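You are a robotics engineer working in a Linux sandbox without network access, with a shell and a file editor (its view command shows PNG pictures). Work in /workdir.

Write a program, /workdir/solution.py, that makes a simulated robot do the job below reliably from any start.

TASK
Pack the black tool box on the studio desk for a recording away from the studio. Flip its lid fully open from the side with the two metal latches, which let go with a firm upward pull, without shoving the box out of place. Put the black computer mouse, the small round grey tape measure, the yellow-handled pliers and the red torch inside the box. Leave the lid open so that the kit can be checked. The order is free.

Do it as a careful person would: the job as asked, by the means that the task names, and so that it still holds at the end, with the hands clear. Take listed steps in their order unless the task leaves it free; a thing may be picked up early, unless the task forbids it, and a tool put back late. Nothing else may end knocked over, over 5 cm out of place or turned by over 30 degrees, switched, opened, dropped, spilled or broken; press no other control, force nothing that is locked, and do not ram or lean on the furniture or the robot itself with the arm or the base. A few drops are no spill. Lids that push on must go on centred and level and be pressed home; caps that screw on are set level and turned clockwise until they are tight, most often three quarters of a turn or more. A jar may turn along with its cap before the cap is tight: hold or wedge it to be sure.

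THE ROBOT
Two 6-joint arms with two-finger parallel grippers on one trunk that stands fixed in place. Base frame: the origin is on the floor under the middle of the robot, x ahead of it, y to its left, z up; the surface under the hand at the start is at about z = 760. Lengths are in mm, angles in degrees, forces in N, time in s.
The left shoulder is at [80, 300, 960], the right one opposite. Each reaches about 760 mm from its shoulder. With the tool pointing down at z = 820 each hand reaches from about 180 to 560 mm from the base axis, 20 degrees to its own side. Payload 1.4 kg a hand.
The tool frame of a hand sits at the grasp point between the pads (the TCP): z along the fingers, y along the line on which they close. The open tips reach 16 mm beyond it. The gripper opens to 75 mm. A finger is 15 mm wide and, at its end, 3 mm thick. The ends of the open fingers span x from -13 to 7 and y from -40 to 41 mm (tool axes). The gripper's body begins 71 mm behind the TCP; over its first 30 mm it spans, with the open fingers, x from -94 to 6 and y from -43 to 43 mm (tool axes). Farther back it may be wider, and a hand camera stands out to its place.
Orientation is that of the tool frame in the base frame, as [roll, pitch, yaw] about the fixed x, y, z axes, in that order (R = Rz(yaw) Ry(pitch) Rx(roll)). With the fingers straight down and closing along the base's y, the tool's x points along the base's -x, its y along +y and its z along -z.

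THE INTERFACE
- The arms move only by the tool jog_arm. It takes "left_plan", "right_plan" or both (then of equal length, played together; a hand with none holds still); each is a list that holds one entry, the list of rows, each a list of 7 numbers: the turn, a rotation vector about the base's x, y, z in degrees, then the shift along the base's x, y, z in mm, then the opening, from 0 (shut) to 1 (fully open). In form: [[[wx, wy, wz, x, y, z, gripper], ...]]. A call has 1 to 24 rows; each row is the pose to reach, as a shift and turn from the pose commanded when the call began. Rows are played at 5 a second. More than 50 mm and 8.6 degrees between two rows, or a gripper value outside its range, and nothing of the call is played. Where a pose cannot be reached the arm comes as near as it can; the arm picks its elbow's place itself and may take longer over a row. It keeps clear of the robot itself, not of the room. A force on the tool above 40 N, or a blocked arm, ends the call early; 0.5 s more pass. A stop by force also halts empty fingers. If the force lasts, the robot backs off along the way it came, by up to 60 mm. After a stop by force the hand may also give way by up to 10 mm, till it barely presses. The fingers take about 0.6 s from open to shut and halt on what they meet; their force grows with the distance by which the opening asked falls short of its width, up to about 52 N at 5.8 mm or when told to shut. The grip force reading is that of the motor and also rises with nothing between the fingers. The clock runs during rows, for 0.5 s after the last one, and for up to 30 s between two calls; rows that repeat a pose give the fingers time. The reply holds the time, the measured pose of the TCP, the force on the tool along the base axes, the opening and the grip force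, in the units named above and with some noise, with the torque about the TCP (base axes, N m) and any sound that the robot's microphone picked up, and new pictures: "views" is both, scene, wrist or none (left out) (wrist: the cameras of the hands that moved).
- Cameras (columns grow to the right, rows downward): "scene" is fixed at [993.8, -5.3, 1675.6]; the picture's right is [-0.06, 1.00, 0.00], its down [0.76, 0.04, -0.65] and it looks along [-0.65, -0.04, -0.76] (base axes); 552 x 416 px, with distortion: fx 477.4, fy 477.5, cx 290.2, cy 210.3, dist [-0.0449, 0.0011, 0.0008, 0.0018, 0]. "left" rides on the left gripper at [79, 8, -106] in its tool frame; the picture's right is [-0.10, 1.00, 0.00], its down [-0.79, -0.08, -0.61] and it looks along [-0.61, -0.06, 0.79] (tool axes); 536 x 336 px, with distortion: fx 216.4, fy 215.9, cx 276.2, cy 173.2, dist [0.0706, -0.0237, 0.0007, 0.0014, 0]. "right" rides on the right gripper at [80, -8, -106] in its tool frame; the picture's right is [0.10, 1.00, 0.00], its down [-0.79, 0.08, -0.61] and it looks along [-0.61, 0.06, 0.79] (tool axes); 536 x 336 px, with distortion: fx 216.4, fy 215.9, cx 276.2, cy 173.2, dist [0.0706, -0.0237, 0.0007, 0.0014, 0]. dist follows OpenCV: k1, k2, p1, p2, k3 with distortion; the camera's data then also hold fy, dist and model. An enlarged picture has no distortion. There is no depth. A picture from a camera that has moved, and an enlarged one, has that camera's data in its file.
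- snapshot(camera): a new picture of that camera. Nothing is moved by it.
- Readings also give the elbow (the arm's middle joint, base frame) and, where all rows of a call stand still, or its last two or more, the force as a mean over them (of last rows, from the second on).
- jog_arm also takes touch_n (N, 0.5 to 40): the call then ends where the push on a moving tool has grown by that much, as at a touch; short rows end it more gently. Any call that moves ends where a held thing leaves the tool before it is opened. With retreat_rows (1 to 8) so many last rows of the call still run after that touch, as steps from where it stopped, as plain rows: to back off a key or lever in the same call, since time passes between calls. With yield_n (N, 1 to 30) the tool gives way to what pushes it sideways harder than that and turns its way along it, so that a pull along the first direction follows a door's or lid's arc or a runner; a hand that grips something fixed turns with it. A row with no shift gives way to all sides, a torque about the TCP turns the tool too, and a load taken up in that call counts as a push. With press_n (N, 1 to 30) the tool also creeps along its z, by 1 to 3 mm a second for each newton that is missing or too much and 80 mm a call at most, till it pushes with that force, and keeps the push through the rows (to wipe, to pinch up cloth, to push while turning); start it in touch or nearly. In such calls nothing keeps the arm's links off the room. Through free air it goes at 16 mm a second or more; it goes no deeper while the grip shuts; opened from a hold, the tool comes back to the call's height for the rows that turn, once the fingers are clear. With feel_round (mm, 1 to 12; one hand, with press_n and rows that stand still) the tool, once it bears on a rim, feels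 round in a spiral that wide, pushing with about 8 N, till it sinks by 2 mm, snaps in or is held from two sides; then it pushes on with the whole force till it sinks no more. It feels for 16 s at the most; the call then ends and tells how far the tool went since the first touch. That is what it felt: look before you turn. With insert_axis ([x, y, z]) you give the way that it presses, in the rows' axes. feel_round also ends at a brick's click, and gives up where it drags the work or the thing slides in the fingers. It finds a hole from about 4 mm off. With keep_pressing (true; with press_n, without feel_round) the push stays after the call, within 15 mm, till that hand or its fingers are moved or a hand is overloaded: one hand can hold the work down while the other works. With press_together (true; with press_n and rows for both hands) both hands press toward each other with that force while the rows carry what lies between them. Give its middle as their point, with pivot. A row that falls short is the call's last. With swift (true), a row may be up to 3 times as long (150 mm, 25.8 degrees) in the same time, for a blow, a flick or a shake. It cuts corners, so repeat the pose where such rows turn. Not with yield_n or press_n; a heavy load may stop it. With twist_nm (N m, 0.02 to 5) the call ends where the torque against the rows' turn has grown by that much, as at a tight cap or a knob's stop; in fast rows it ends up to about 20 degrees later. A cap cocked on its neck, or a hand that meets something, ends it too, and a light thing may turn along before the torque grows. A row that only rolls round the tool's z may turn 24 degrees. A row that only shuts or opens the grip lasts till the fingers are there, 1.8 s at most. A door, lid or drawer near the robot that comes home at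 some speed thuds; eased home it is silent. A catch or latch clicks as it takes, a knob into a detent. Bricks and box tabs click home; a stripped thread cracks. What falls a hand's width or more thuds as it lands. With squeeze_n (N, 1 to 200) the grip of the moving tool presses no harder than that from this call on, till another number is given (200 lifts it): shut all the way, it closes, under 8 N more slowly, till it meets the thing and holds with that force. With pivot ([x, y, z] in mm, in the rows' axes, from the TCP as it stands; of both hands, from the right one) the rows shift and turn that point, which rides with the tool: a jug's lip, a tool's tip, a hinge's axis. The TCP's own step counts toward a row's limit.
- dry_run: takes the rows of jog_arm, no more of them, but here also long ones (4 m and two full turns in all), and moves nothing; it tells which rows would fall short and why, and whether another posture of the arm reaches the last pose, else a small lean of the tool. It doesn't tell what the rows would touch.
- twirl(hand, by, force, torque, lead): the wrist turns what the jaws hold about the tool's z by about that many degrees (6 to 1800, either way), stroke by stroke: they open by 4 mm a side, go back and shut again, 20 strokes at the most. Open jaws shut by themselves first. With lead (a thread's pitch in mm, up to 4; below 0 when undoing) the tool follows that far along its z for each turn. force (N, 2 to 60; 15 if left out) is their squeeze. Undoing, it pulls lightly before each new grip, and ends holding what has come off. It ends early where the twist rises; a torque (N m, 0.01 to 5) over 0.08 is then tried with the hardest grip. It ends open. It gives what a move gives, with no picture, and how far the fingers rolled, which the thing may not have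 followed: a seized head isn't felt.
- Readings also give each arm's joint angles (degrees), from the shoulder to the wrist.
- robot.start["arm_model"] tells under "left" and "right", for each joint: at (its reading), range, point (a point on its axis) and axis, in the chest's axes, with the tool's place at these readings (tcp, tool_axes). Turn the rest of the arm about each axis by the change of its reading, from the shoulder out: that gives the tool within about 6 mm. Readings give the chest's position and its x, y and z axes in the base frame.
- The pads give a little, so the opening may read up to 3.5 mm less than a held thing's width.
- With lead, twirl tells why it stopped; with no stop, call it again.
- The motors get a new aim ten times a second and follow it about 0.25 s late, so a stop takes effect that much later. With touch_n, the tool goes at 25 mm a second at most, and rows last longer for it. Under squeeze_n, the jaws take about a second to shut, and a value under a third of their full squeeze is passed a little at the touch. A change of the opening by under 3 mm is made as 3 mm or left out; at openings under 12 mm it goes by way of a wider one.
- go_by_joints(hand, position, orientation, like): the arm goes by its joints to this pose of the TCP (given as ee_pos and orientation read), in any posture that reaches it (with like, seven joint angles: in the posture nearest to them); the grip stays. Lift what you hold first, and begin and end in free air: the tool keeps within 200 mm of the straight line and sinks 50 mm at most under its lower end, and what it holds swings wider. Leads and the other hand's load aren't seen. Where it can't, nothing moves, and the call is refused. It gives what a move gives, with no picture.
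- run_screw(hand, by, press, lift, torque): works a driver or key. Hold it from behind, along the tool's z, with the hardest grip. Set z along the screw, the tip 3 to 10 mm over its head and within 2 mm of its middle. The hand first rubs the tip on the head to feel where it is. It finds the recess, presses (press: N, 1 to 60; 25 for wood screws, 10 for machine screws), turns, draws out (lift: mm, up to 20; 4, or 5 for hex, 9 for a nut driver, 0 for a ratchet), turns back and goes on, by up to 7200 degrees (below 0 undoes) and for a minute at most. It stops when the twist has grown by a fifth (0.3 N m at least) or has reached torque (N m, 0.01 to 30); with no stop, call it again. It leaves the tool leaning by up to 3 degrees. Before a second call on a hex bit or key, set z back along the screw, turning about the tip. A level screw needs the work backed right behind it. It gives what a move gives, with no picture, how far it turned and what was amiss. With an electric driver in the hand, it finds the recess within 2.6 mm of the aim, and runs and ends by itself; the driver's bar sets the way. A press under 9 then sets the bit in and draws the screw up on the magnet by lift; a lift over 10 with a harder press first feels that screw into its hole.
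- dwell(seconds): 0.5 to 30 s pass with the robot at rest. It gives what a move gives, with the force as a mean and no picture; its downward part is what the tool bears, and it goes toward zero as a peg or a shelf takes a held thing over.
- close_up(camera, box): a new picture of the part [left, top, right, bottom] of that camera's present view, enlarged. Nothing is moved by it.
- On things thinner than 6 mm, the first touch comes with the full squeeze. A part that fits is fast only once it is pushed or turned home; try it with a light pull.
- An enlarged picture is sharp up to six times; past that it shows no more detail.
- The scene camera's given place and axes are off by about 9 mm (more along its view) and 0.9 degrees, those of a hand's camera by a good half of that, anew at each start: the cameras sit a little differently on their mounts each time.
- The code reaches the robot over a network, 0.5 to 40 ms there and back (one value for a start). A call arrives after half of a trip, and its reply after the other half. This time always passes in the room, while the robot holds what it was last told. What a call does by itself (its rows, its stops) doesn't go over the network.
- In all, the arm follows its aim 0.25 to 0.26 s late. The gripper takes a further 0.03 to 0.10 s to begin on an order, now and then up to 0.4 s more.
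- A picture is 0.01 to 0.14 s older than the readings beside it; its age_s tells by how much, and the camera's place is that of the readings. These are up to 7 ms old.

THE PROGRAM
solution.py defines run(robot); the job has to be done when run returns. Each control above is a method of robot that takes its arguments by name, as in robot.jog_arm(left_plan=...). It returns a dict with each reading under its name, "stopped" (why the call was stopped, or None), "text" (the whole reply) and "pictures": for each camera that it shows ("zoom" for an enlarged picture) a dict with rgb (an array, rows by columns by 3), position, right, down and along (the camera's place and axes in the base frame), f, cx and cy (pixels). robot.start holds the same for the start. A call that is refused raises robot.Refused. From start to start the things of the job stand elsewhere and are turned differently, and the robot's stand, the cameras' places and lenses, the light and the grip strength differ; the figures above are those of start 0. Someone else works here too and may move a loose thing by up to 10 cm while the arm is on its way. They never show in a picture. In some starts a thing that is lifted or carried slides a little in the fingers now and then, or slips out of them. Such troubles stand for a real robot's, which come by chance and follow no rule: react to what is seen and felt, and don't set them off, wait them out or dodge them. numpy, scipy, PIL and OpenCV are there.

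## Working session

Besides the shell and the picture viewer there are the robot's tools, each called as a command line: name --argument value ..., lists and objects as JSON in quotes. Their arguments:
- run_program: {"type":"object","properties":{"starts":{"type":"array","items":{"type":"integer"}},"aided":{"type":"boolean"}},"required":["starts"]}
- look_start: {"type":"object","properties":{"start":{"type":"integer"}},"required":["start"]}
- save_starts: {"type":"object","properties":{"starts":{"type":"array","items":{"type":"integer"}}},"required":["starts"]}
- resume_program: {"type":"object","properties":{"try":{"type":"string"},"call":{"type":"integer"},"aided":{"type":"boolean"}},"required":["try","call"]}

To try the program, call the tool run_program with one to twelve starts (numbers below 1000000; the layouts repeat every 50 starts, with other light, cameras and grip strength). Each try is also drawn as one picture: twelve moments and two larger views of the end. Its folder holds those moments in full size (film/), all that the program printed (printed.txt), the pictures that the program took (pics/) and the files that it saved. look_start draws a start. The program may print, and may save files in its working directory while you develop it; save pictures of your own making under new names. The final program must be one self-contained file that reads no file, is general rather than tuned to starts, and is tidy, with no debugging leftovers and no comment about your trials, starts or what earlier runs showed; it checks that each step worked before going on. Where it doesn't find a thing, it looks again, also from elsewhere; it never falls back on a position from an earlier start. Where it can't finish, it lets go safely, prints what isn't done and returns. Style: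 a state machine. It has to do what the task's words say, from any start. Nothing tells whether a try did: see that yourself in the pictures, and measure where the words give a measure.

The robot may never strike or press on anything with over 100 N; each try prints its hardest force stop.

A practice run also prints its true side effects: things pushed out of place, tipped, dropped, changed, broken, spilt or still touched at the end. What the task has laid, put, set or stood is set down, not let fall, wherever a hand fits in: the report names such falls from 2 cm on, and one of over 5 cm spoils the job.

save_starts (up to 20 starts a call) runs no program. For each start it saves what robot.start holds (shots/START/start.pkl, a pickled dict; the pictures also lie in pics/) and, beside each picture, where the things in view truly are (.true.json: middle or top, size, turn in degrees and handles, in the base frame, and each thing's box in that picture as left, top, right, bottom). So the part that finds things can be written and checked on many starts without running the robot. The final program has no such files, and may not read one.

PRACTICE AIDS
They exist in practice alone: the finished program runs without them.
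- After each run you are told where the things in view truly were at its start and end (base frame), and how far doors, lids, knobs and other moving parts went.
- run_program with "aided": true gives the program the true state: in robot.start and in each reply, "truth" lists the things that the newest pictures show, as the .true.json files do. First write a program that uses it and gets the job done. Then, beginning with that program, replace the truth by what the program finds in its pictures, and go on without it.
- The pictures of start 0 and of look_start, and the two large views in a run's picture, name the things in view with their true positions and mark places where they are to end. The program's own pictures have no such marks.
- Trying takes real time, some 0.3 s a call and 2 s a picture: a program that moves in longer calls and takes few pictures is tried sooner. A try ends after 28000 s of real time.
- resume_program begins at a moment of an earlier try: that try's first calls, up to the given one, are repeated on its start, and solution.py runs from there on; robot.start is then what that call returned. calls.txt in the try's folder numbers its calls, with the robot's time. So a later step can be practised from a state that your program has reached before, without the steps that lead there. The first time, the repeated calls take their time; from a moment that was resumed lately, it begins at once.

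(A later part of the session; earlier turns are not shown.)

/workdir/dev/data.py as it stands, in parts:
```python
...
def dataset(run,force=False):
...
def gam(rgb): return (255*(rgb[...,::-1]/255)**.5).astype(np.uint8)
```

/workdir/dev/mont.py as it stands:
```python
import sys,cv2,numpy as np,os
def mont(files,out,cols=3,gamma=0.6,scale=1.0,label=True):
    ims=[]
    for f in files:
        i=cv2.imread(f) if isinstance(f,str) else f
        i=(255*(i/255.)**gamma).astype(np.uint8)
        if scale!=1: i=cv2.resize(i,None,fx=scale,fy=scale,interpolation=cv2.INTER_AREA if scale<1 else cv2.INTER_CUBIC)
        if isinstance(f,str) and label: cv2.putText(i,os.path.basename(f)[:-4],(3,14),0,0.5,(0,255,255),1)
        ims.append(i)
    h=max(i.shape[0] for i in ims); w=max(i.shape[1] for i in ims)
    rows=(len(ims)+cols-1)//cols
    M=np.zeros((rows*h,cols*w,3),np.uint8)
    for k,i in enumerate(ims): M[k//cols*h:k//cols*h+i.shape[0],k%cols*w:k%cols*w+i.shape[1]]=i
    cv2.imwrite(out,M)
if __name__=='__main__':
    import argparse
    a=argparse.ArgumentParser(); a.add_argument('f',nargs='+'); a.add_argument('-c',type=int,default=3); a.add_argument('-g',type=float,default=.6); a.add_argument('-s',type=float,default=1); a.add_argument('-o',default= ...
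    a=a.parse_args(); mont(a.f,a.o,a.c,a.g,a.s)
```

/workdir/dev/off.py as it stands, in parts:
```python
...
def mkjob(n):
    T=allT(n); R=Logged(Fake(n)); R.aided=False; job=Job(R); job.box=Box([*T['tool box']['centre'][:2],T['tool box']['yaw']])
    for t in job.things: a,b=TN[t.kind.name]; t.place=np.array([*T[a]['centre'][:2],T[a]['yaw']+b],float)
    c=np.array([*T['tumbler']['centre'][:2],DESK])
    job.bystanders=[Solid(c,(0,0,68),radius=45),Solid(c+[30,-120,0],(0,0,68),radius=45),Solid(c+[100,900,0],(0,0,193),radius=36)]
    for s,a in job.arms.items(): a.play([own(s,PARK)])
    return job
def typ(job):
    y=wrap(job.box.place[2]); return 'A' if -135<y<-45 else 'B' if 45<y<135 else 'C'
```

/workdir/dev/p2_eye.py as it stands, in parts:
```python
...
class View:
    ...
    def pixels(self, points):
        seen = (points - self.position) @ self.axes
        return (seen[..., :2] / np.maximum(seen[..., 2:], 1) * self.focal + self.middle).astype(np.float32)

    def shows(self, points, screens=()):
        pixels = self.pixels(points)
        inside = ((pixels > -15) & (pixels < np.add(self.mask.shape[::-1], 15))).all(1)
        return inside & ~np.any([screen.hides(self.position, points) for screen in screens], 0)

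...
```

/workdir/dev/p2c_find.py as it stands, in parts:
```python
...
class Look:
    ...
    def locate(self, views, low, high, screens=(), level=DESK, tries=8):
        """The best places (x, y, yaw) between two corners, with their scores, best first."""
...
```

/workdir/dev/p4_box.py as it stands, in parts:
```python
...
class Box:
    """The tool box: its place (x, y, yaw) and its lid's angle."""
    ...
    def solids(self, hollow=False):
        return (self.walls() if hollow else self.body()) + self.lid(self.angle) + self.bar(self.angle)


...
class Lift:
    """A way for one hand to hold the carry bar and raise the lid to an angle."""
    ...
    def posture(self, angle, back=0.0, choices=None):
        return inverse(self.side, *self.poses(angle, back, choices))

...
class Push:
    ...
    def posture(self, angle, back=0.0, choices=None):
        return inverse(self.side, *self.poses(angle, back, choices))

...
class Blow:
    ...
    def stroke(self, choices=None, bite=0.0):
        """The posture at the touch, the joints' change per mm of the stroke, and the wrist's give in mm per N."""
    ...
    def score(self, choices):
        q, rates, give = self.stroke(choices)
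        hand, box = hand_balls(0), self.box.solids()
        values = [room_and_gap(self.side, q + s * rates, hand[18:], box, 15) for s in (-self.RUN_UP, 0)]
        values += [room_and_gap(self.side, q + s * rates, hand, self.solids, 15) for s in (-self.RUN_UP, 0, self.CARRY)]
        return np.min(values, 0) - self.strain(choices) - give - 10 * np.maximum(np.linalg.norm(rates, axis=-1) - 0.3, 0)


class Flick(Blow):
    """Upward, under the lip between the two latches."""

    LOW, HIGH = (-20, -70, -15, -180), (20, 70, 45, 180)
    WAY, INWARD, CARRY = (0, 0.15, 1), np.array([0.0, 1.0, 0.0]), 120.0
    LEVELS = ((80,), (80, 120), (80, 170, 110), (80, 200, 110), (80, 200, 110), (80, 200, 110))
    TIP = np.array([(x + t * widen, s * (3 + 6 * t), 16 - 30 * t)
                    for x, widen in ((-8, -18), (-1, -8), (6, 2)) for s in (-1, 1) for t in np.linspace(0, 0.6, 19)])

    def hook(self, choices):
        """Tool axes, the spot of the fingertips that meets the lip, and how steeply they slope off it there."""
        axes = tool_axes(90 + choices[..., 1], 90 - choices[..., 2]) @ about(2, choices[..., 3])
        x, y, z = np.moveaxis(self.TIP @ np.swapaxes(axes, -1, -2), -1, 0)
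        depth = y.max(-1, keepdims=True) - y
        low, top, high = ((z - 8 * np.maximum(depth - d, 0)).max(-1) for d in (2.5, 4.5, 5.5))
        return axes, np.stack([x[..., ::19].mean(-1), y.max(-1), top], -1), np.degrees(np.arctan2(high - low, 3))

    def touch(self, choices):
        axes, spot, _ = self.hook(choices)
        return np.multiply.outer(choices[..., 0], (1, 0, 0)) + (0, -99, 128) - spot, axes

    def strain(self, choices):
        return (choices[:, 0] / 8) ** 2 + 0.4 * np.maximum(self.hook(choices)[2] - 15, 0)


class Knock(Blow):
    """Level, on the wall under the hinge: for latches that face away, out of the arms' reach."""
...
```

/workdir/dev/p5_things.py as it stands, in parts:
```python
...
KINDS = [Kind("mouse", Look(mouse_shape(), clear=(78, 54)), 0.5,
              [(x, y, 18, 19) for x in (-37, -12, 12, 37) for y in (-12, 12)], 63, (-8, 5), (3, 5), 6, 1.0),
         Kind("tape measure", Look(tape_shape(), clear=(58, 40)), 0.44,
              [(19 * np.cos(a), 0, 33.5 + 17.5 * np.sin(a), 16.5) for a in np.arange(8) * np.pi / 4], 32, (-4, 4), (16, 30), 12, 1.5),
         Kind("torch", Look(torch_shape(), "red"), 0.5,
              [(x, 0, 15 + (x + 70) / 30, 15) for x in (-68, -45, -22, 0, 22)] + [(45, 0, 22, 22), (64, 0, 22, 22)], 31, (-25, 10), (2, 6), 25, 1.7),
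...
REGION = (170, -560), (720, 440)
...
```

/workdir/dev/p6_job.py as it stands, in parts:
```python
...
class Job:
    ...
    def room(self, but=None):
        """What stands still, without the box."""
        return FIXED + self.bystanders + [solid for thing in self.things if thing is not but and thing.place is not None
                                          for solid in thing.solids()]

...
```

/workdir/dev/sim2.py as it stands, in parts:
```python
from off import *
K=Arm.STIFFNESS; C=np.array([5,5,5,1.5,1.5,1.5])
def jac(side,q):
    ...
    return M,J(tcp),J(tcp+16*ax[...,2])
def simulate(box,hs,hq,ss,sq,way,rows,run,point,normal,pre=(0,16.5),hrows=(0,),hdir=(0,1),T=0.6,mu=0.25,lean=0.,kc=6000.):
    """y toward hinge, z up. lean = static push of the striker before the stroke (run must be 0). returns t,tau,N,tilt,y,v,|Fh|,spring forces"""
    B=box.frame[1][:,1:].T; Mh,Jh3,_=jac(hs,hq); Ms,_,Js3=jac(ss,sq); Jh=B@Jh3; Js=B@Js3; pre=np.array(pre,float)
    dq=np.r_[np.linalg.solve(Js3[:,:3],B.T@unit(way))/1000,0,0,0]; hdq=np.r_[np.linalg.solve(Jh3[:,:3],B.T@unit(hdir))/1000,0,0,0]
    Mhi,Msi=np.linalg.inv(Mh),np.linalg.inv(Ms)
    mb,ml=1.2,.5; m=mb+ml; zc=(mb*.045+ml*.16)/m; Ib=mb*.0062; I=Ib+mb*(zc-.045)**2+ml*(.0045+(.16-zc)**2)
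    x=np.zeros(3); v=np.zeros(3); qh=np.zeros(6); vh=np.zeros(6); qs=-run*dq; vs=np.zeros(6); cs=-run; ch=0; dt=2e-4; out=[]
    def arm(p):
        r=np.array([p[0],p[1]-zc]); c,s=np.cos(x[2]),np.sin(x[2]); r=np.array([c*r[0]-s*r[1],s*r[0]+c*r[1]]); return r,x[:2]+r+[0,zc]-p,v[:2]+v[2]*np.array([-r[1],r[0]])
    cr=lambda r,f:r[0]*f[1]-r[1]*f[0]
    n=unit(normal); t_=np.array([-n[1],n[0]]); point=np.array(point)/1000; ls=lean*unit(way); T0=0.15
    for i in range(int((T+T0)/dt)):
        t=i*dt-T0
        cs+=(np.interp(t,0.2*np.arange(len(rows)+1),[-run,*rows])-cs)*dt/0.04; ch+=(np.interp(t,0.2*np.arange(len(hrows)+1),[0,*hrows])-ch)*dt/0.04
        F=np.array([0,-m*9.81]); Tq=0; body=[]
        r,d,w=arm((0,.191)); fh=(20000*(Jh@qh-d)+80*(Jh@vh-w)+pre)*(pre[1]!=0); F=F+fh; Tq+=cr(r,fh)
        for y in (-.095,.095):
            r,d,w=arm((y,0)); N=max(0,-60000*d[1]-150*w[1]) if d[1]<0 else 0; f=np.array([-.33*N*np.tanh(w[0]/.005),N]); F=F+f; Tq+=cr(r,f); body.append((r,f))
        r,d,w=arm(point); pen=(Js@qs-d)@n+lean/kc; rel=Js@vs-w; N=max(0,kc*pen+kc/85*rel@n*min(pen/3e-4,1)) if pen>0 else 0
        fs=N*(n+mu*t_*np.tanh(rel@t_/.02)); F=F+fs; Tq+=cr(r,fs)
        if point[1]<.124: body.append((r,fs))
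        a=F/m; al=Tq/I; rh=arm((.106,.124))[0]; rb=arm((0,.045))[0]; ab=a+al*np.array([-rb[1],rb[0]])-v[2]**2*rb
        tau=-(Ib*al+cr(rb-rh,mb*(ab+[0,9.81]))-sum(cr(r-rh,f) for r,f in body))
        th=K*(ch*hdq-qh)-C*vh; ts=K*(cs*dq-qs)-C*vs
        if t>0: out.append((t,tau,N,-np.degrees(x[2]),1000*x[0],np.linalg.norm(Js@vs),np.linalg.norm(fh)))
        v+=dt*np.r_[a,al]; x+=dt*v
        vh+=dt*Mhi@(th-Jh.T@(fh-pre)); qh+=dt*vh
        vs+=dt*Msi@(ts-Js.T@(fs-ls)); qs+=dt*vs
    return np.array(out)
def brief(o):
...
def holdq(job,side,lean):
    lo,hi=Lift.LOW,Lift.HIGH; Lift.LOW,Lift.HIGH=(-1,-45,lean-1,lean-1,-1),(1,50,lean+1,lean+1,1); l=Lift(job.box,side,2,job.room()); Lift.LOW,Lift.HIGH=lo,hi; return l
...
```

View /workdir/view/v.png

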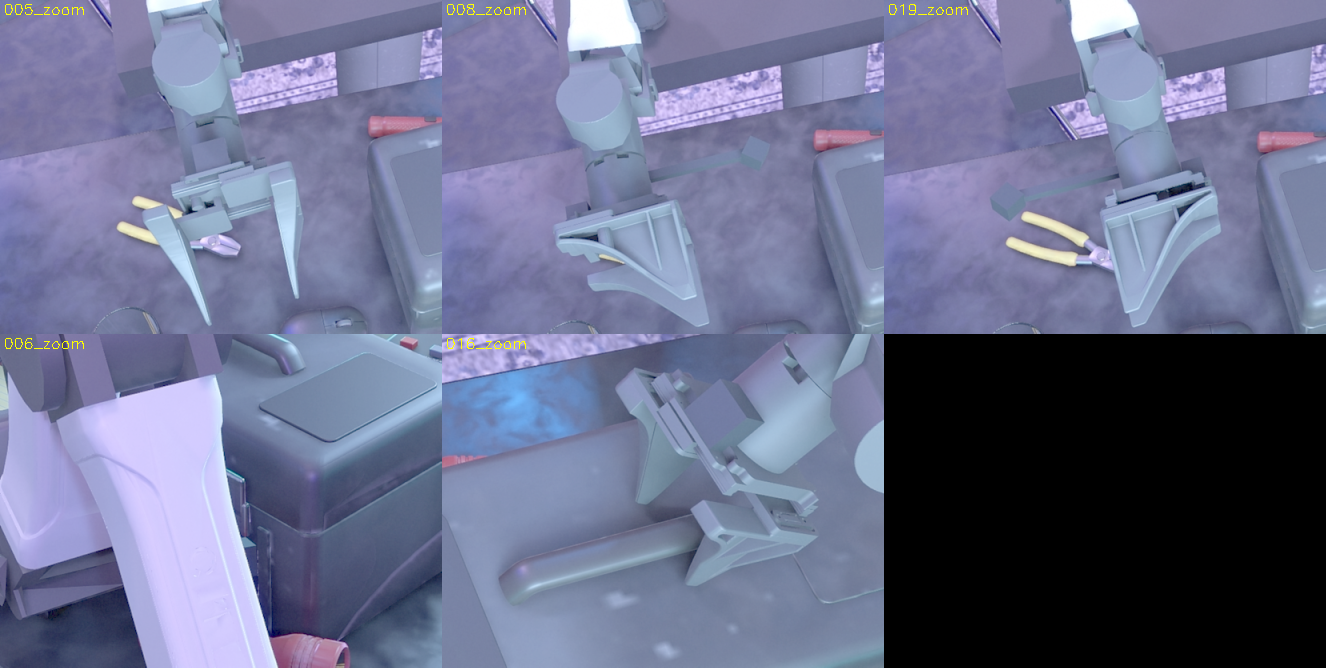

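```bash
cd /workdir/dev; sed -i 's/dt\/0.04/dt\/TF/g; s/^K=Arm.STIFFNESS;/TF=0.10; K=Arm.STIFFNESS;/' sim2.py; cat > t32.py <<'E'
from sim2 import *
job=mkjob(19); box=job.box
k=Knock(box,'right',job.room()); sq=k.stroke()[0]
l=holdq(job,'left',-14); hq=l.posture(0)
for rows,pre in (((45,-70),16.5),((55,-70),16.5),((78,40,-70),13)): print('ref',rows,brief(simulate(box,'left',hq,'right',sq,(-1,0),rows,70,(104,113),(-1,0),pre=(0,pre))))
for lean in (-22,-40):
    l=holdq(job,'left',lean); hq=l.posture(0); print('lean',lean,round(l.value),l.choice)
    if lean>-30:
      for rows,run in (((78,-70),70),((78,40,-70),70),((48,100,-40),100)):
        for hrows,hdir in (((0,),(0,1)),((60,0),(1,1)),((120,0),(1,1)),((120,0),(.4,1)),((60,120,0),(1,1))):
          print('  ',rows,hrows,hdir,brief(simulate(box,'left',hq,'right',sq,(-1,0),rows,run,(104,120),(-1,0),hrows=hrows,hdir=hdir)),flush=True)
    for pre,lean_ in (((8,14),9),((20,10),22)):
      for rows,hrows,hdir in (((60,0),(60,0),(1,1)),((100,0),(100,0),(1,1)),((145,0),(145,0),(1,1)),((145,0),(145,0),(1,.3)),((145,0),(0,),(1,1)),((0,),(145,0),(1,1))):
        print('  braced',pre,rows,hrows,hdir,brief(simulate(box,'left',hq,'right',sq,(-1,0),rows,0,(104,120),(-1,0),pre=pre,lean=lean_,hrows=hrows,hdir=hdir)),flush=True)
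E
cat > t33.py <<'E'
from sim2 import *
job=mkjob(16); box=job.box
l=holdq(job,'left',8); hq=l.posture(0)
f=Flick(box,'right',job.room())
for c in ([3.4,22.7,16.1,100.2],[-3,-19.1,12.5,-98.3]):
    c=np.array(c,float); q,r,g=f.stroke(c)
    print(c,'give',g,'q',q)
    for rows,run,hrows,pre in (((80,),45,(0,),13),((100,),45,(0,),13),((100,-45),45,(0,),13),((80,170,110),70,(0,),13),((80,170,110),70,(0,),16.5),((80,220,110),70,(0,),16.5),((50,200,110),100,(0,),16.5),((80,220,110),70,(0,145,0),16.5),((80,220,110),70,(-60,90,0),16.5)):
        print('  ',rows,hrows,pre,brief(simulate(box,'left',hq,'right',q,(0.15,1),rows,run,(-106,127),(0.2,1),pre=(0,pre),hrows=hrows)),flush=True)
E
export OMP_NUM_THREADS=1 OPENBLAS_NUM_THREADS=1; (python3 t32.py > /tmp/a.txt 2>&1 & python3 t33.py > /tmp/b.txt 2>&1; wait); cat /tmp/a.txt /tmp/b.txt | sed 's/tau0 [0-9.]* //; s/20ms [0-9.]* //; s/bar.3 [0-9.]* //; s/ t 0\.[0-9]*//; s/, /,/g'
```

```text
ref (45,-70) v 0.40 H 29 Fbar 21 | peak 2.08 50ms 1.65 bar1 1.75 | tilt -0..5 y -19
ref (55,-70) v 0.47 H 34 Fbar 22 | peak 2.26 50ms 1.76 bar1 1.90 | tilt -0..7 y -25
ref (78,40,-70) v 0.63 H 46 Fbar 24 | peak 2.52 50ms 1.88 bar1 2.05 | tilt -0..10 y -48
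lean -22 16 [ -0.  -0. -21. -21.   0.]
   (78,-70) (0,) (0,1) v 0.60 H 43 Fbar 28 | peak 2.86 50ms 2.13 bar1 2.40 | tilt -0..12 y -39
   (78,-70) (60,0) (1,1) v 0.59 H 54 Fbar 35 | peak 3.78 50ms 2.76 bar1 3.25 | tilt -0..23 y -51
   (78,-70) (120,0) (1,1) v 0.57 H 61 Fbar 40 | peak 4.35 50ms 3.24 bar1 3.80 | tilt -0..31 y -49
   (78,-70) (120,0) (0.4,1) v 0.59 H 57 Fbar 41 | peak 4.33 50ms 3.11 bar1 3.75 | tilt -0..26 y -67
   (78,-70) (60,120,0) (1,1) v 0.59 H 54 Fbar 36 | peak 3.86 50ms 2.89 bar1 3.35 | tilt -0..32 y -22
   (78,40,-70) (0,) (0,1) v 0.63 H 46 Fbar 29 | peak 3.01 50ms 2.28 bar1 2.55 | tilt -0..19 y -60
   (78,40,-70) (60,0) (1,1) v 0.60 H 55 Fbar 36 | peak 3.84 50ms 2.85 bar1 3.30 | tilt -0..28 y -69
   (78,40,-70) (120,0) (1,1) v 0.57 H 62 Fbar 41 | peak 4.37 50ms 3.29 bar1 3.85 | tilt -0..36 y -77
   (78,40,-70) (120,0) (0.4,1) v 0.59 H 57 Fbar 42 | peak 4.38 50ms 3.19 bar1 3.80 | tilt -0..30 y -82
   (78,40,-70) (60,120,0) (1,1) v 0.60 H 55 Fbar 37 | peak 3.92 50ms 2.98 bar1 3.40 | tilt -0..46 y -43
   (48,100,-40) (0,) (0,1) v 0.68 H 49 Fbar 30 | peak 3.11 50ms 2.34 bar1 2.60 | tilt -0..27 y -79
   (48,100,-40) (60,0) (1,1) v 0.67 H 59 Fbar 36 | peak 3.97 50ms 2.81 bar1 3.40 | tilt -0..31 y -88
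   (48,100,-40) (120,0) (1,1) v 0.65 H 68 Fbar 42 | peak 4.55 50ms 3.17 bar1 3.90 | tilt -0..35 y -95
   (48,100,-40) (120,0) (0.4,1) v 0.67 H 61 Fbar 41 | peak 4.34 50ms 3.01 bar1 3.70 | tilt -0..34 y -99
   (48,100,-40) (60,120,0) (1,1) v 0.67 H 62 Fbar 39 | peak 4.23 50ms 3.13 bar1 3.65 | tilt -0..53 y -65
  braced (8,14) (60,0) (60,0) (1,1) v 0.18 H 15 Fbar 21 | peak 1.98 50ms 1.95 bar1 1.90 | tilt 1..41 y -52
  braced (8,14) (100,0) (100,0) (1,1) v 0.33 H 19 Fbar 25 | peak 2.44 50ms 2.41 bar1 2.35 | tilt 1..62 y -69
  braced (8,14) (145,0) (145,0) (1,1) v 0.48 H 23 Fbar 32 | peak 3.05 50ms 2.98 bar1 2.95 | tilt 1..87 y -92
  braced (8,14) (145,0) (145,0) (1,0.3) v 0.48 H 26 Fbar 30 | peak 3.01 50ms 2.95 bar1 2.90 | tilt 1..92 y -80
  braced (8,14) (145,0) (0,) (1,1) v 0.43 H 22 Fbar 20 | peak 1.93 50ms 1.92 bar1 1.90 | tilt 1..51 y -97
  braced (8,14) (0,) (145,0) (1,1) v 0.09 H 13 Fbar 24 | peak 2.20 50ms 2.17 bar1 2.15 | tilt 1..46 y -34
  braced (20,10) (60,0) (60,0) (1,1) v 0.32 H 25 Fbar 23 | peak 2.32 50ms 2.25 bar1 2.20 | tilt 3..82 y -41
  braced (20,10) (100,0) (100,0) (1,1) v 0.33 H 28 Fbar 29 | peak 2.86 50ms 2.82 bar1 2.80 | tilt 3..107 y -40
  braced (20,10) (145,0) (145,0) (1,1) v 0.45 H 31 Fbar 38 | peak 3.48 50ms 3.40 bar1 3.35 | tilt 3..155 y -40
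  braced (20,10) (145,0) (145,0) (1,0.3) v 0.41 H 33 Fbar 36 | peak 3.59 50ms 3.50 bar1 3.45 | tilt 3..171 y -34
  braced (20,10) (145,0) (0,) (1,1) v 0.57 H 30 Fbar 24 | peak 2.36 50ms 2.27 bar1 2.25 | tilt 3..90 y -93
  braced (20,10) (0,) (145,0) (1,1) v 0.15 H 23 Fbar 27 | peak 2.57 50ms 2.55 bar1 2.50 | tilt 3..88 y -24
lean -40 10 [  0.3   0.  -39.  -39.    0.2]
  braced (8,14) (60,0) (60,0) (1,1) v 0.19 H 16 Fbar 20 | peak 1.98 50ms 1.95 bar1 1.90 | tilt 1..41 y -55
  braced (8,14) (100,0) (100,0) (1,1) v 0.34 H 19 Fbar 25 | peak 2.46 50ms 2.42 bar1 2.40 | tilt 1..63 y -75
  braced (8,14) (145,0) (145,0) (1,1) v 0.49 H 23 Fbar 32 | peak 3.09 50ms 3.02 bar1 2.95 | tilt 1..91 y -108
  braced (8,14) (145,0) (145,0) (1,0.3) v 0.49 H 26 Fbar 30 | peak 3.08 50ms 3.01 bar1 2.95 | tilt 1..100 y -97
  braced (8,14) (145,0) (0,) (1,1) v 0.45 H 23 Fbar 21 | peak 2.02 50ms 2.00 bar1 2.00 | tilt 1..54 y -96
  braced (8,14) (0,) (145,0) (1,1) v 0.11 H 14 Fbar 24 | peak 2.17 50ms 2.15 bar1 2.10 | tilt 1..45 y -34
  braced (20,10) (60,0) (60,0) (1,1) v 0.22 H 25 Fbar 30 | peak 2.17 50ms 2.13 bar1 2.10 | tilt 3..76 y -52
  braced (20,10) (100,0) (100,0) (1,1) v 0.35 H 28 Fbar 27 | peak 2.79 50ms 2.74 bar1 2.70 | tilt 3..104 y -48
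  braced (20,10) (145,0) (145,0) (1,1) v 0.46 H 31 Fbar 38 | peak 3.49 50ms 3.41 bar1 3.35 | tilt 3..169 y -35
  braced (20,10) (145,0) (145,0) (1,0.3) v 0.42 H 33 Fbar 37 | peak 3.59 50ms 3.51 bar1 3.45 | tilt 3..198 y -30
  braced (20,10) (145,0) (0,) (1,1) v 0.52 H 30 Fbar 23 | peak 2.21 50ms 2.17 bar1 2.15 | tilt 3..87 y -94
  braced (20,10) (0,) (145,0) (1,1) v 0.12 H 24 Fbar 72 | peak 2.48 50ms 2.44 bar1 2.40 | tilt 3..79 y -48
[  3.4  22.7  16.1 100.2] give 5.348733822545634 q [ 51.   32.3 138.7 -62.3 -29.9 109.8]
   (80,) (0,) 13 v 0.53 H 36 Fbar 13 | peak 6.49 50ms 1.92 bar1 2.50 | tilt -0..14 y -15
   (100,) (0,) 13 v 0.58 H 40 Fbar 13 | peak 7.15 50ms 2.04 bar1 2.75 | tilt -0..19 y -24
   (100,-45) (0,) 13 v 0.58 H 40 Fbar 14 | peak 7.13 50ms 2.00 bar1 2.70 | tilt -0..9 y -10
   (80,170,110) (0,) 13 v 0.70 H 49 Fbar 13 | peak 8.57 50ms 2.15 bar1 3.25 | tilt -0..36 y -48
   (80,170,110) (0,) 16.5 v 0.70 H 47 Fbar 17 | peak 8.54 50ms 2.25 bar1 3.45 | tilt -0..33 y -43
   (80,220,110) (0,) 16.5 v 0.71 H 48 Fbar 17 | peak 8.77 50ms 2.30 bar1 3.40 | tilt -0..43 y -55
   (50,200,110) (0,) 16.5 v 0.78 H 54 Fbar 17 | peak 9.68 50ms 2.36 bar1 3.55 | tilt -0..37 y -46
   (80,220,110) (0,145,0) 16.5 v 0.71 H 49 Fbar 17 | peak 8.84 50ms 2.39 bar1 3.45 | tilt -0..21 y -33
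   (80,220,110) (-60,90,0) 16.5 v 0.71 H 48 Fbar 17 | peak 8.10 50ms 2.10 bar1 3.10 | tilt -0..31 y -43
[ -3.  -19.1  12.5 -98.3] give 2.846395295197489 q [ 65.8  66.   55.6  49.1 -77.3 -17.9]
   (80,) (0,) 13 v 0.52 H 33 Fbar 13 | peak 5.93 50ms 2.16 bar1 2.40 | tilt -0..22 y -28
   (100,) (0,) 13 v 0.56 H 36 Fbar 13 | peak 6.43 50ms 2.30 bar1 2.60 | tilt -0..31 y -44
   (100,-45) (0,) 13 v 0.56 H 36 Fbar 14 | peak 6.53 50ms 2.22 bar1 2.55 | tilt -0..14 y -17
   (80,170,110) (0,) 13 v 0.70 H 46 Fbar 13 | peak 8.15 50ms 2.50 bar1 2.95 | tilt -0..46 y -57
   (80,170,110) (0,) 16.5 v 0.70 H 47 Fbar 17 | peak 8.55 50ms 2.58 bar1 3.10 | tilt -0..41 y -50
   (80,220,110) (0,) 16.5 v 0.71 H 46 Fbar 17 | peak 8.31 50ms 2.66 bar1 3.15 | tilt -0..53 y -62
   (50,200,110) (0,) 16.5 v 0.81 H 56 Fbar 17 | peak 10.03 50ms 2.80 bar1 3.40 | tilt -0..46 y -52
   (80,220,110) (0,145,0) 16.5 v 0.71 H 48 Fbar 18 | peak 8.64 50ms 2.75 bar1 3.15 | tilt -0..27 y -40
   (80,220,110) (-60,90,0) 16.5 v 0.71 H 46 Fbar 17 | peak 7.79 50ms 2.54 bar1 2.80 | tilt -0..39 y -51
```

```bash
cd /workdir/dev; sed -i 's/- self.strain(choices) - give - 10/- self.strain(choices) - 5 * give - 10/; s/LOW, HIGH = (-20, -70, -15, -180), (20, 70, 45, 180)/LOW, HIGH = (-20, -75, -15, -180), (20, 75, 45, 180)/' p4_box.py; cat > t35.py <<'E'
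from sim2 import *
for n in map(int,sys.argv[1:]):
    job=mkjob(n); box=job.box; o='%d %s %s'%(n,typ(job),box.place[:2])
    for side,arm in job.arms.items():
        l=Lift(box,side,4,job.room())
        if l.value<-15: o+=' | -'; continue
        f=Flick(box,arm.other.side,job.room()+arm.solids(l.posture(0))); q,r,g=f.stroke()
        if f.value<-50: o+=' | %s x'%side[0]; continue
        s=simulate(box,side,l.posture(0),f.side,q,(0.15,1),(80,220,110),70,(-106,127),(0.2,1),T=0.45)
        o+=' | %s %d f %d %s give %.1f slope %d M %.2f'%(side[0],l.value,f.value,f.choice.round(),g,f.hook(f.choice)[2],np.convolve(s[:,1],np.ones(250)/250,'valid').max())
    print(o,flush=True)
E
export OMP_NUM_THREADS=1 OPENBLAS_NUM_THREADS=1; (python3 t35.py 0 1 2 4 6 8 9 11 12 14 16 17 > /tmp/a.txt 2>&1 & python3 t35.py 18 25 26 27 29 31 35 36 40 43 45 47 > /tmp/b.txt 2>&1; wait); cat /tmp/a.txt /tmp/b.txt | sed 's/  */ /g'
```

```text
0 A [535. 66.] | l 16 f 4 [ 4. -24. 12. -99.] give 1.4 slope 22 M 2.75 | r 14 f 10 [-0. 5. 2. 81.] give 0.5 slope 17 M 2.97
1 A [560. 10.] | l 16 f 9 [ 1. -13. 6. -89.] give 0.9 slope 16 M 2.85 | r 15 f 2 [-3. 14. 8. 62.] give 1.2 slope 30 M 2.83
2 A [507. 162.] | l 17 f -20 [ 3. 18. 45. -74.] give 2.0 slope 56 M 2.73 | r 12 f -14 [ -14. -32. 17. -107.] give 3.5 slope 31 M 2.54
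4 A [446. 45.] | l 17 f -8 [ -2. 10. 42. -79.] give 2.0 slope 50 M 2.82 | r 16 f -8 [ 2. 0. 41. 90.] give 2.1 slope 47 M 2.82
6 A [485. 133.] | l 17 f -4 [ 1. 15. 28. -79.] give 2.3 slope 36 M 2.68 | r 14 f -3 [ 5. 6. 28. 96.] give 2.2 slope 32 M 2.80
8 A [526. 21.] | l 17 f 4 [ 8. -12. 11. -93.] give 1.5 slope 19 M 2.78 | r 15 f 1 [ 4. 10. 12. 71.] give 1.5 slope 30 M 2.80
9 A [571. 130.] | l 16 f -2 [ 4. 21. -0. -84.] give 3.5 slope 14 M 2.44 | r 9 f 4 [-9. 6. 4. 92.] give 1.7 slope 15 M 2.77
11 A [450. 67.] | l 17 f -5 [ 0. 20. 32. -72.] give 2.1 slope 40 M 2.73 | r 16 f -7 [-1. 8. 36. 93.] give 2.2 slope 43 M 2.79
12 A [521. 64.] | l 16 f 0 [ 1. -7. 21. -92.] give 2.1 slope 27 M 2.70 | r 15 f 5 [ 0. 7. 10. 93.] give 1.5 slope 20 M 2.84
14 A [582. 35.] | l 15 f -4 [ 6. -1. 16. -57.] give 2.0 slope 36 M 2.75 | r 12 f 6 [-4. 14. 9. 95.] give 1.4 slope 18 M 2.80
16 A [522. 53.] | l 17 f -6 [ -2. 15. 32. -76.] give 2.4 slope 39 M 2.70 | r 14 f -1 [10. 25. 8. 93.] give 1.4 slope 22 M 2.81
17 A [596. 125.] | l 16 f 9 [ 1. -13. 6. -91.] give 1.1 slope 16 M 2.77 | r 5 f -7 [-11. 32. 2. -91.] give 2.0 slope 13 M 2.70
18 A [511. 96.] | l 17 f -3 [ -0. -7. 13. -51.] give 1.7 slope 36 M 2.73 | r 13 f -1 [-3. -6. 23. 86.] give 2.2 slope 29 M 2.78
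25 A [519. 65.] | l 17 f 2 [ 2. 1. 15. -88.] give 1.7 slope 25 M 2.76 | r 14 f 1 [-2. 9. 17. 93.] give 1.9 slope 24 M 2.76
26 A [488. 196.] | l 17 f -5 [ 4. 7. 31. -84.] give 2.3 slope 36 M 2.67 | r 10 f -5 [-2. -3. 29. 85.] give 2.4 slope 35 M 2.77
27 A [553. 143.] | l 16 f -3 [ 2. 36. 9. -75.] give 3.0 slope 23 M 2.52 | r 10 f -3 [-7. 23. 13. 87.] give 2.3 slope 31 M 2.71
29 A [564. 72.] | l 16 f 9 [ 1. -5. 4. -88.] give 1.0 slope 16 M 2.81 | r 12 f 4 [-1. 12. 11. 94.] give 1.6 slope 19 M 2.79
31 A [537. 126.] | l 17 f 2 [ 5. 4. 14. -87.] give 1.8 slope 24 M 2.71 | r 11 f 1 [-4. 8. 15. 92.] give 2.0 slope 23 M 2.76
35 A [630. 76.] | l 13 f 0 [ 2. 7. 9. -88.] give 2.8 slope 15 M 2.62 | r 5 f -6 [-17. 36. 1. -95.] give 1.7 slope 15 M 2.73
36 A [575. 55.] | l 15 f 4 [ -3. -13. 9. -84.] give 1.2 slope 22 M 2.80 | r 12 f 8 [-1. 14. 7. 93.] give 1.2 slope 16 M 2.84
40 A [510. 60.] | l 17 f 1 [ 1. -6. 18. -93.] give 1.9 slope 25 M 2.75 | r 14 f -2 [ 0. 2. 22. 80.] give 2.1 slope 33 M 2.78
43 A [460. 110.] | l 17 f -5 [ -1. 15. 31. -75.] give 2.2 slope 39 M 2.70 | r 15 f -7 [-0. 10. 35. 95.] give 2.2 slope 42 M 2.86
45 A [510. 60.] | l 17 f 1 [ 2. -6. 18. -92.] give 1.9 slope 25 M 2.75 | r 14 f 1 [ 0. 8. 18. 93.] give 1.9 slope 25 M 2.79
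47 A [510. 60.] | l 17 f -1 [ 1. -3. 13. -48.] give 1.6 slope 37 M 2.79 | r 14 f 1 [-1. 9. 18. 93.] give 1.8 slope 25 M 2.80
```

```bash
cd /workdir/dev; sed -i 's/lean=0.,kc=6000.)/lean=0.,kc=6000.,air=0.)/; s/N=max(0,-60000\*d\[1\]-150\*w\[1\]) if d\[1\]<0 else 0/N=max(0,-60000*(d[1]+air)-150*w[1]) if d[1]+air<0 else 0/' sim2.py; cat > t33.py <<'E'
from sim2 import *
job=mkjob(16); box=job.box
f=Flick(box,'right',job.room()); c=np.array([1,-6,18,-92.]); q,r,g=f.stroke(c); print(g)
for lean in map(int,sys.argv[1:]):
    l=holdq(job,'left',lean); hq=l.posture(0); print('lean',lean,round(l.value))
    for air in (0,.03):
      for hrows,hdir in (((0,),(0,1)),((0,145,0),(0,1)),((20,165,0),(0,1)),((60,0),(-1,0)),((120,0),(-1,0)),((30,170,0),(-1,0)),((30,170,0),(-1,1)),((0,145,0),(-1,.5)),((60,0),(-1,-1)),((60,0),(1,0)),((-50,95,0),(0,1))):
        print('  ',air,hrows,hdir,brief(simulate(box,'left',hq,'right',q,(0.15,1),(80,220,110),70,(-106,127),(0.2,1),pre=(0,16.6),hrows=hrows,hdir=hdir,air=air,T=.5)),flush=True)
E
export OMP_NUM_THREADS=1 OPENBLAS_NUM_THREADS=1; (python3 t33.py 8 > /tmp/a.txt 2>&1 & python3 t33.py 28 > /tmp/b.txt 2>&1; wait); cat /tmp/a.txt /tmp/b.txt | sed 's/tau0 [0-9.]* //; s/20ms [0-9.]* //; s/bar.3 [0-9.]* //; s/ t 0\.[0-9]*//; s/, /,/g; s/peak [0-9.]* //; s/ Fbar [0-9]*//'
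```

```text
1.9776754389890583
lean 8 17
   0 (0,) (0,1) v 0.71 H 48 | 50ms 2.75 bar1 3.80 | tilt -0..39 y -38
   0 (0,145,0) (0,1) v 0.71 H 47 | 50ms 2.82 bar1 3.70 | tilt -0..24 y -34
   0 (20,165,0) (0,1) v 0.73 H 45 | 50ms 2.69 bar1 3.50 | tilt -0..20 y -28
   0 (60,0) (-1,0) v 0.69 H 49 | 50ms 2.52 bar1 3.20 | tilt -4..42 y -69
   0 (120,0) (-1,0) v 0.67 H 53 | 50ms 2.43 bar1 3.15 | tilt -9..46 y -101
   0 (30,170,0) (-1,0) v 0.70 H 49 | 50ms 2.60 bar1 3.30 | tilt -2..29 y -113
   0 (30,170,0) (-1,1) v 0.71 H 47 | 50ms 2.62 bar1 3.30 | tilt -3..17 y -84
   0 (0,145,0) (-1,0.5) v 0.71 H 49 | 50ms 2.74 bar1 3.75 | tilt -0..24 y -82
   0 (60,0) (-1,-1) v 0.70 H 49 | 50ms 2.54 bar1 3.15 | tilt -0..42 y -55
   0 (60,0) (1,0) v 0.79 H 50 | 50ms 2.93 bar1 4.25 | tilt -0..34 y -6
   0 (-50,95,0) (0,1) v 0.71 H 48 | 50ms 2.68 bar1 3.30 | tilt -0..31 y -34
   0.03 (0,) (0,1) v 0.71 H 49 | 50ms 2.79 bar1 3.60 | tilt -0..41 y -44
   0.03 (0,145,0) (0,1) v 0.71 H 48 | 50ms 2.83 bar1 3.70 | tilt -0..25 y -35
   0.03 (20,165,0) (0,1) v 0.73 H 44 | 50ms 2.68 bar1 3.60 | tilt -0..20 y -28
   0.03 (60,0) (-1,0) v 0.63 H 51 | 50ms 2.56 bar1 3.25 | tilt -6..43 y -71
   0.03 (120,0) (-1,0) v 0.56 H 54 | 50ms 2.57 bar1 3.40 | tilt -11..49 y -107
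   0.03 (30,170,0) (-1,0) v 0.67 H 51 | 50ms 2.64 bar1 3.35 | tilt -3..30 y -115
   0.03 (30,170,0) (-1,1) v 0.70 H 48 | 50ms 2.61 bar1 3.20 | tilt -3..18 y -84
   0.03 (0,145,0) (-1,0.5) v 0.70 H 50 | 50ms 2.80 bar1 3.60 | tilt -0..24 y -84
   0.03 (60,0) (-1,-1) v 0.62 H 55 | 50ms 2.80 bar1 3.75 | tilt -4..49 y -70
   0.03 (60,0) (1,0) v 0.78 H 52 | 50ms 3.05 bar1 4.45 | tilt -0..37 y -12
   0.03 (-50,95,0) (0,1) v 0.66 H 55 | 50ms 3.12 bar1 4.35 | tilt -0..38 y -51
1.9776754389890583
lean 28 14
   0 (0,) (0,1) v 0.71 H 48 | 50ms 2.76 bar1 3.90 | tilt -0..38 y -38
   0 (0,145,0) (0,1) v 0.71 H 49 | 50ms 2.83 bar1 3.85 | tilt -0..24 y -36
   0 (20,165,0) (0,1) v 0.73 H 43 | 50ms 2.68 bar1 3.45 | tilt -0..20 y -30
   0 (60,0) (-1,0) v 0.69 H 50 | 50ms 2.53 bar1 3.50 | tilt -5..42 y -70
   0 (120,0) (-1,0) v 0.67 H 52 | 50ms 2.43 bar1 3.30 | tilt -9..47 y -101
   0 (30,170,0) (-1,0) v 0.70 H 49 | 50ms 2.63 bar1 3.35 | tilt -2..27 y -116
   0 (30,170,0) (-1,1) v 0.71 H 47 | 50ms 2.65 bar1 3.60 | tilt -3..17 y -88
   0 (0,145,0) (-1,0.5) v 0.71 H 49 | 50ms 2.76 bar1 3.80 | tilt -0..22 y -86
   0 (60,0) (-1,-1) v 0.70 H 48 | 50ms 2.56 bar1 3.25 | tilt -0..42 y -56
   0 (60,0) (1,0) v 0.79 H 51 | 50ms 2.98 bar1 4.40 | tilt -0..33 y -4
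   0 (-50,95,0) (0,1) v 0.71 H 47 | 50ms 2.72 bar1 3.75 | tilt -0..31 y -33
   0.03 (0,) (0,1) v 0.71 H 48 | 50ms 2.79 bar1 3.65 | tilt -0..40 y -42
   0.03 (0,145,0) (0,1) v 0.71 H 47 | 50ms 2.82 bar1 3.70 | tilt -0..24 y -36
   0.03 (20,165,0) (0,1) v 0.73 H 43 | 50ms 2.68 bar1 3.45 | tilt -0..20 y -30
   0.03 (60,0) (-1,0) v 0.63 H 51 | 50ms 2.57 bar1 3.50 | tilt -6..43 y -73
   0.03 (120,0) (-1,0) v 0.57 H 54 | 50ms 2.58 bar1 3.55 | tilt -11..49 y -108
   0.03 (30,170,0) (-1,0) v 0.67 H 52 | 50ms 2.67 bar1 3.50 | tilt -4..28 y -118
   0.03 (30,170,0) (-1,1) v 0.70 H 47 | 50ms 2.63 bar1 3.50 | tilt -3..17 y -88
   0.03 (0,145,0) (-1,0.5) v 0.70 H 50 | 50ms 2.81 bar1 3.75 | tilt -0..22 y -86
   0.03 (60,0) (-1,-1) v 0.62 H 55 | 50ms 2.80 bar1 3.65 | tilt -4..47 y -70
   0.03 (60,0) (1,0) v 0.77 H 50 | 50ms 3.05 bar1 4.20 | tilt -0..35 y -11
   0.03 (-50,95,0) (0,1) v 0.66 H 54 | 50ms 3.12 bar1 4.45 | tilt -0..37 y -52
```

```bash
cd /workdir/dev
cat > t36.py <<'E'
exec(open('/workdir/dev/data.py').read()); exec(open('/workdir/dev/p5_things.py').read())
V,W,T,c=dataset('032_start16')
look=KINDS[0].look; box=Box([520.5,67.1,268.5]); t=time.time()
for p,s in look.locate(V,*REGION,box.solids()): print(p,round(s,2))
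print(time.time()-t)
r=look.locate(V,(540,-320),(610,-240),box.solids(),tries=2); print(r)
p=r[0][0]; ims=[]
for v in V:
    X=np.array([[*p[:2],780.]])
    if v.shows(X,box.solids())[0]:
        u=v.pixels(X)[0].astype(int); im=cv2.copyMakeBorder(gam(v.rgb),80,80,80,80,0)[u[1]:u[1]+160,u[0]:u[0]+160]; ims.append(im)
mont(ims,'/workdir/view/v.png',5,1,1.5)
E
export OMP_NUM_THREADS=1 OPENBLAS_NUM_THREADS=1; python3 t36.py
```

```text
[ 268.9 -163.2   21.6] 0.44
[ 669.2 -399.9  282.7] 0.43
[ 336.8 -351.8  127.6] 0.42
[ 472.5 -496.3   32. ] 0.41
[511.5 426.7  89.5] 0.4
[ 258.7 -519.3  -18.3] 0.36
[ 453.5 -503.6  229.1] 0.35
[344.2 337.6 165.6] 0.35
4.0904717445373535
[(array([ 579.5, -271. ,  335.1]), np.float64(0.5925505949787977)), (array([ 561. , -265. ,  -16.7]), np.float64(0.3843781650066376))]
```

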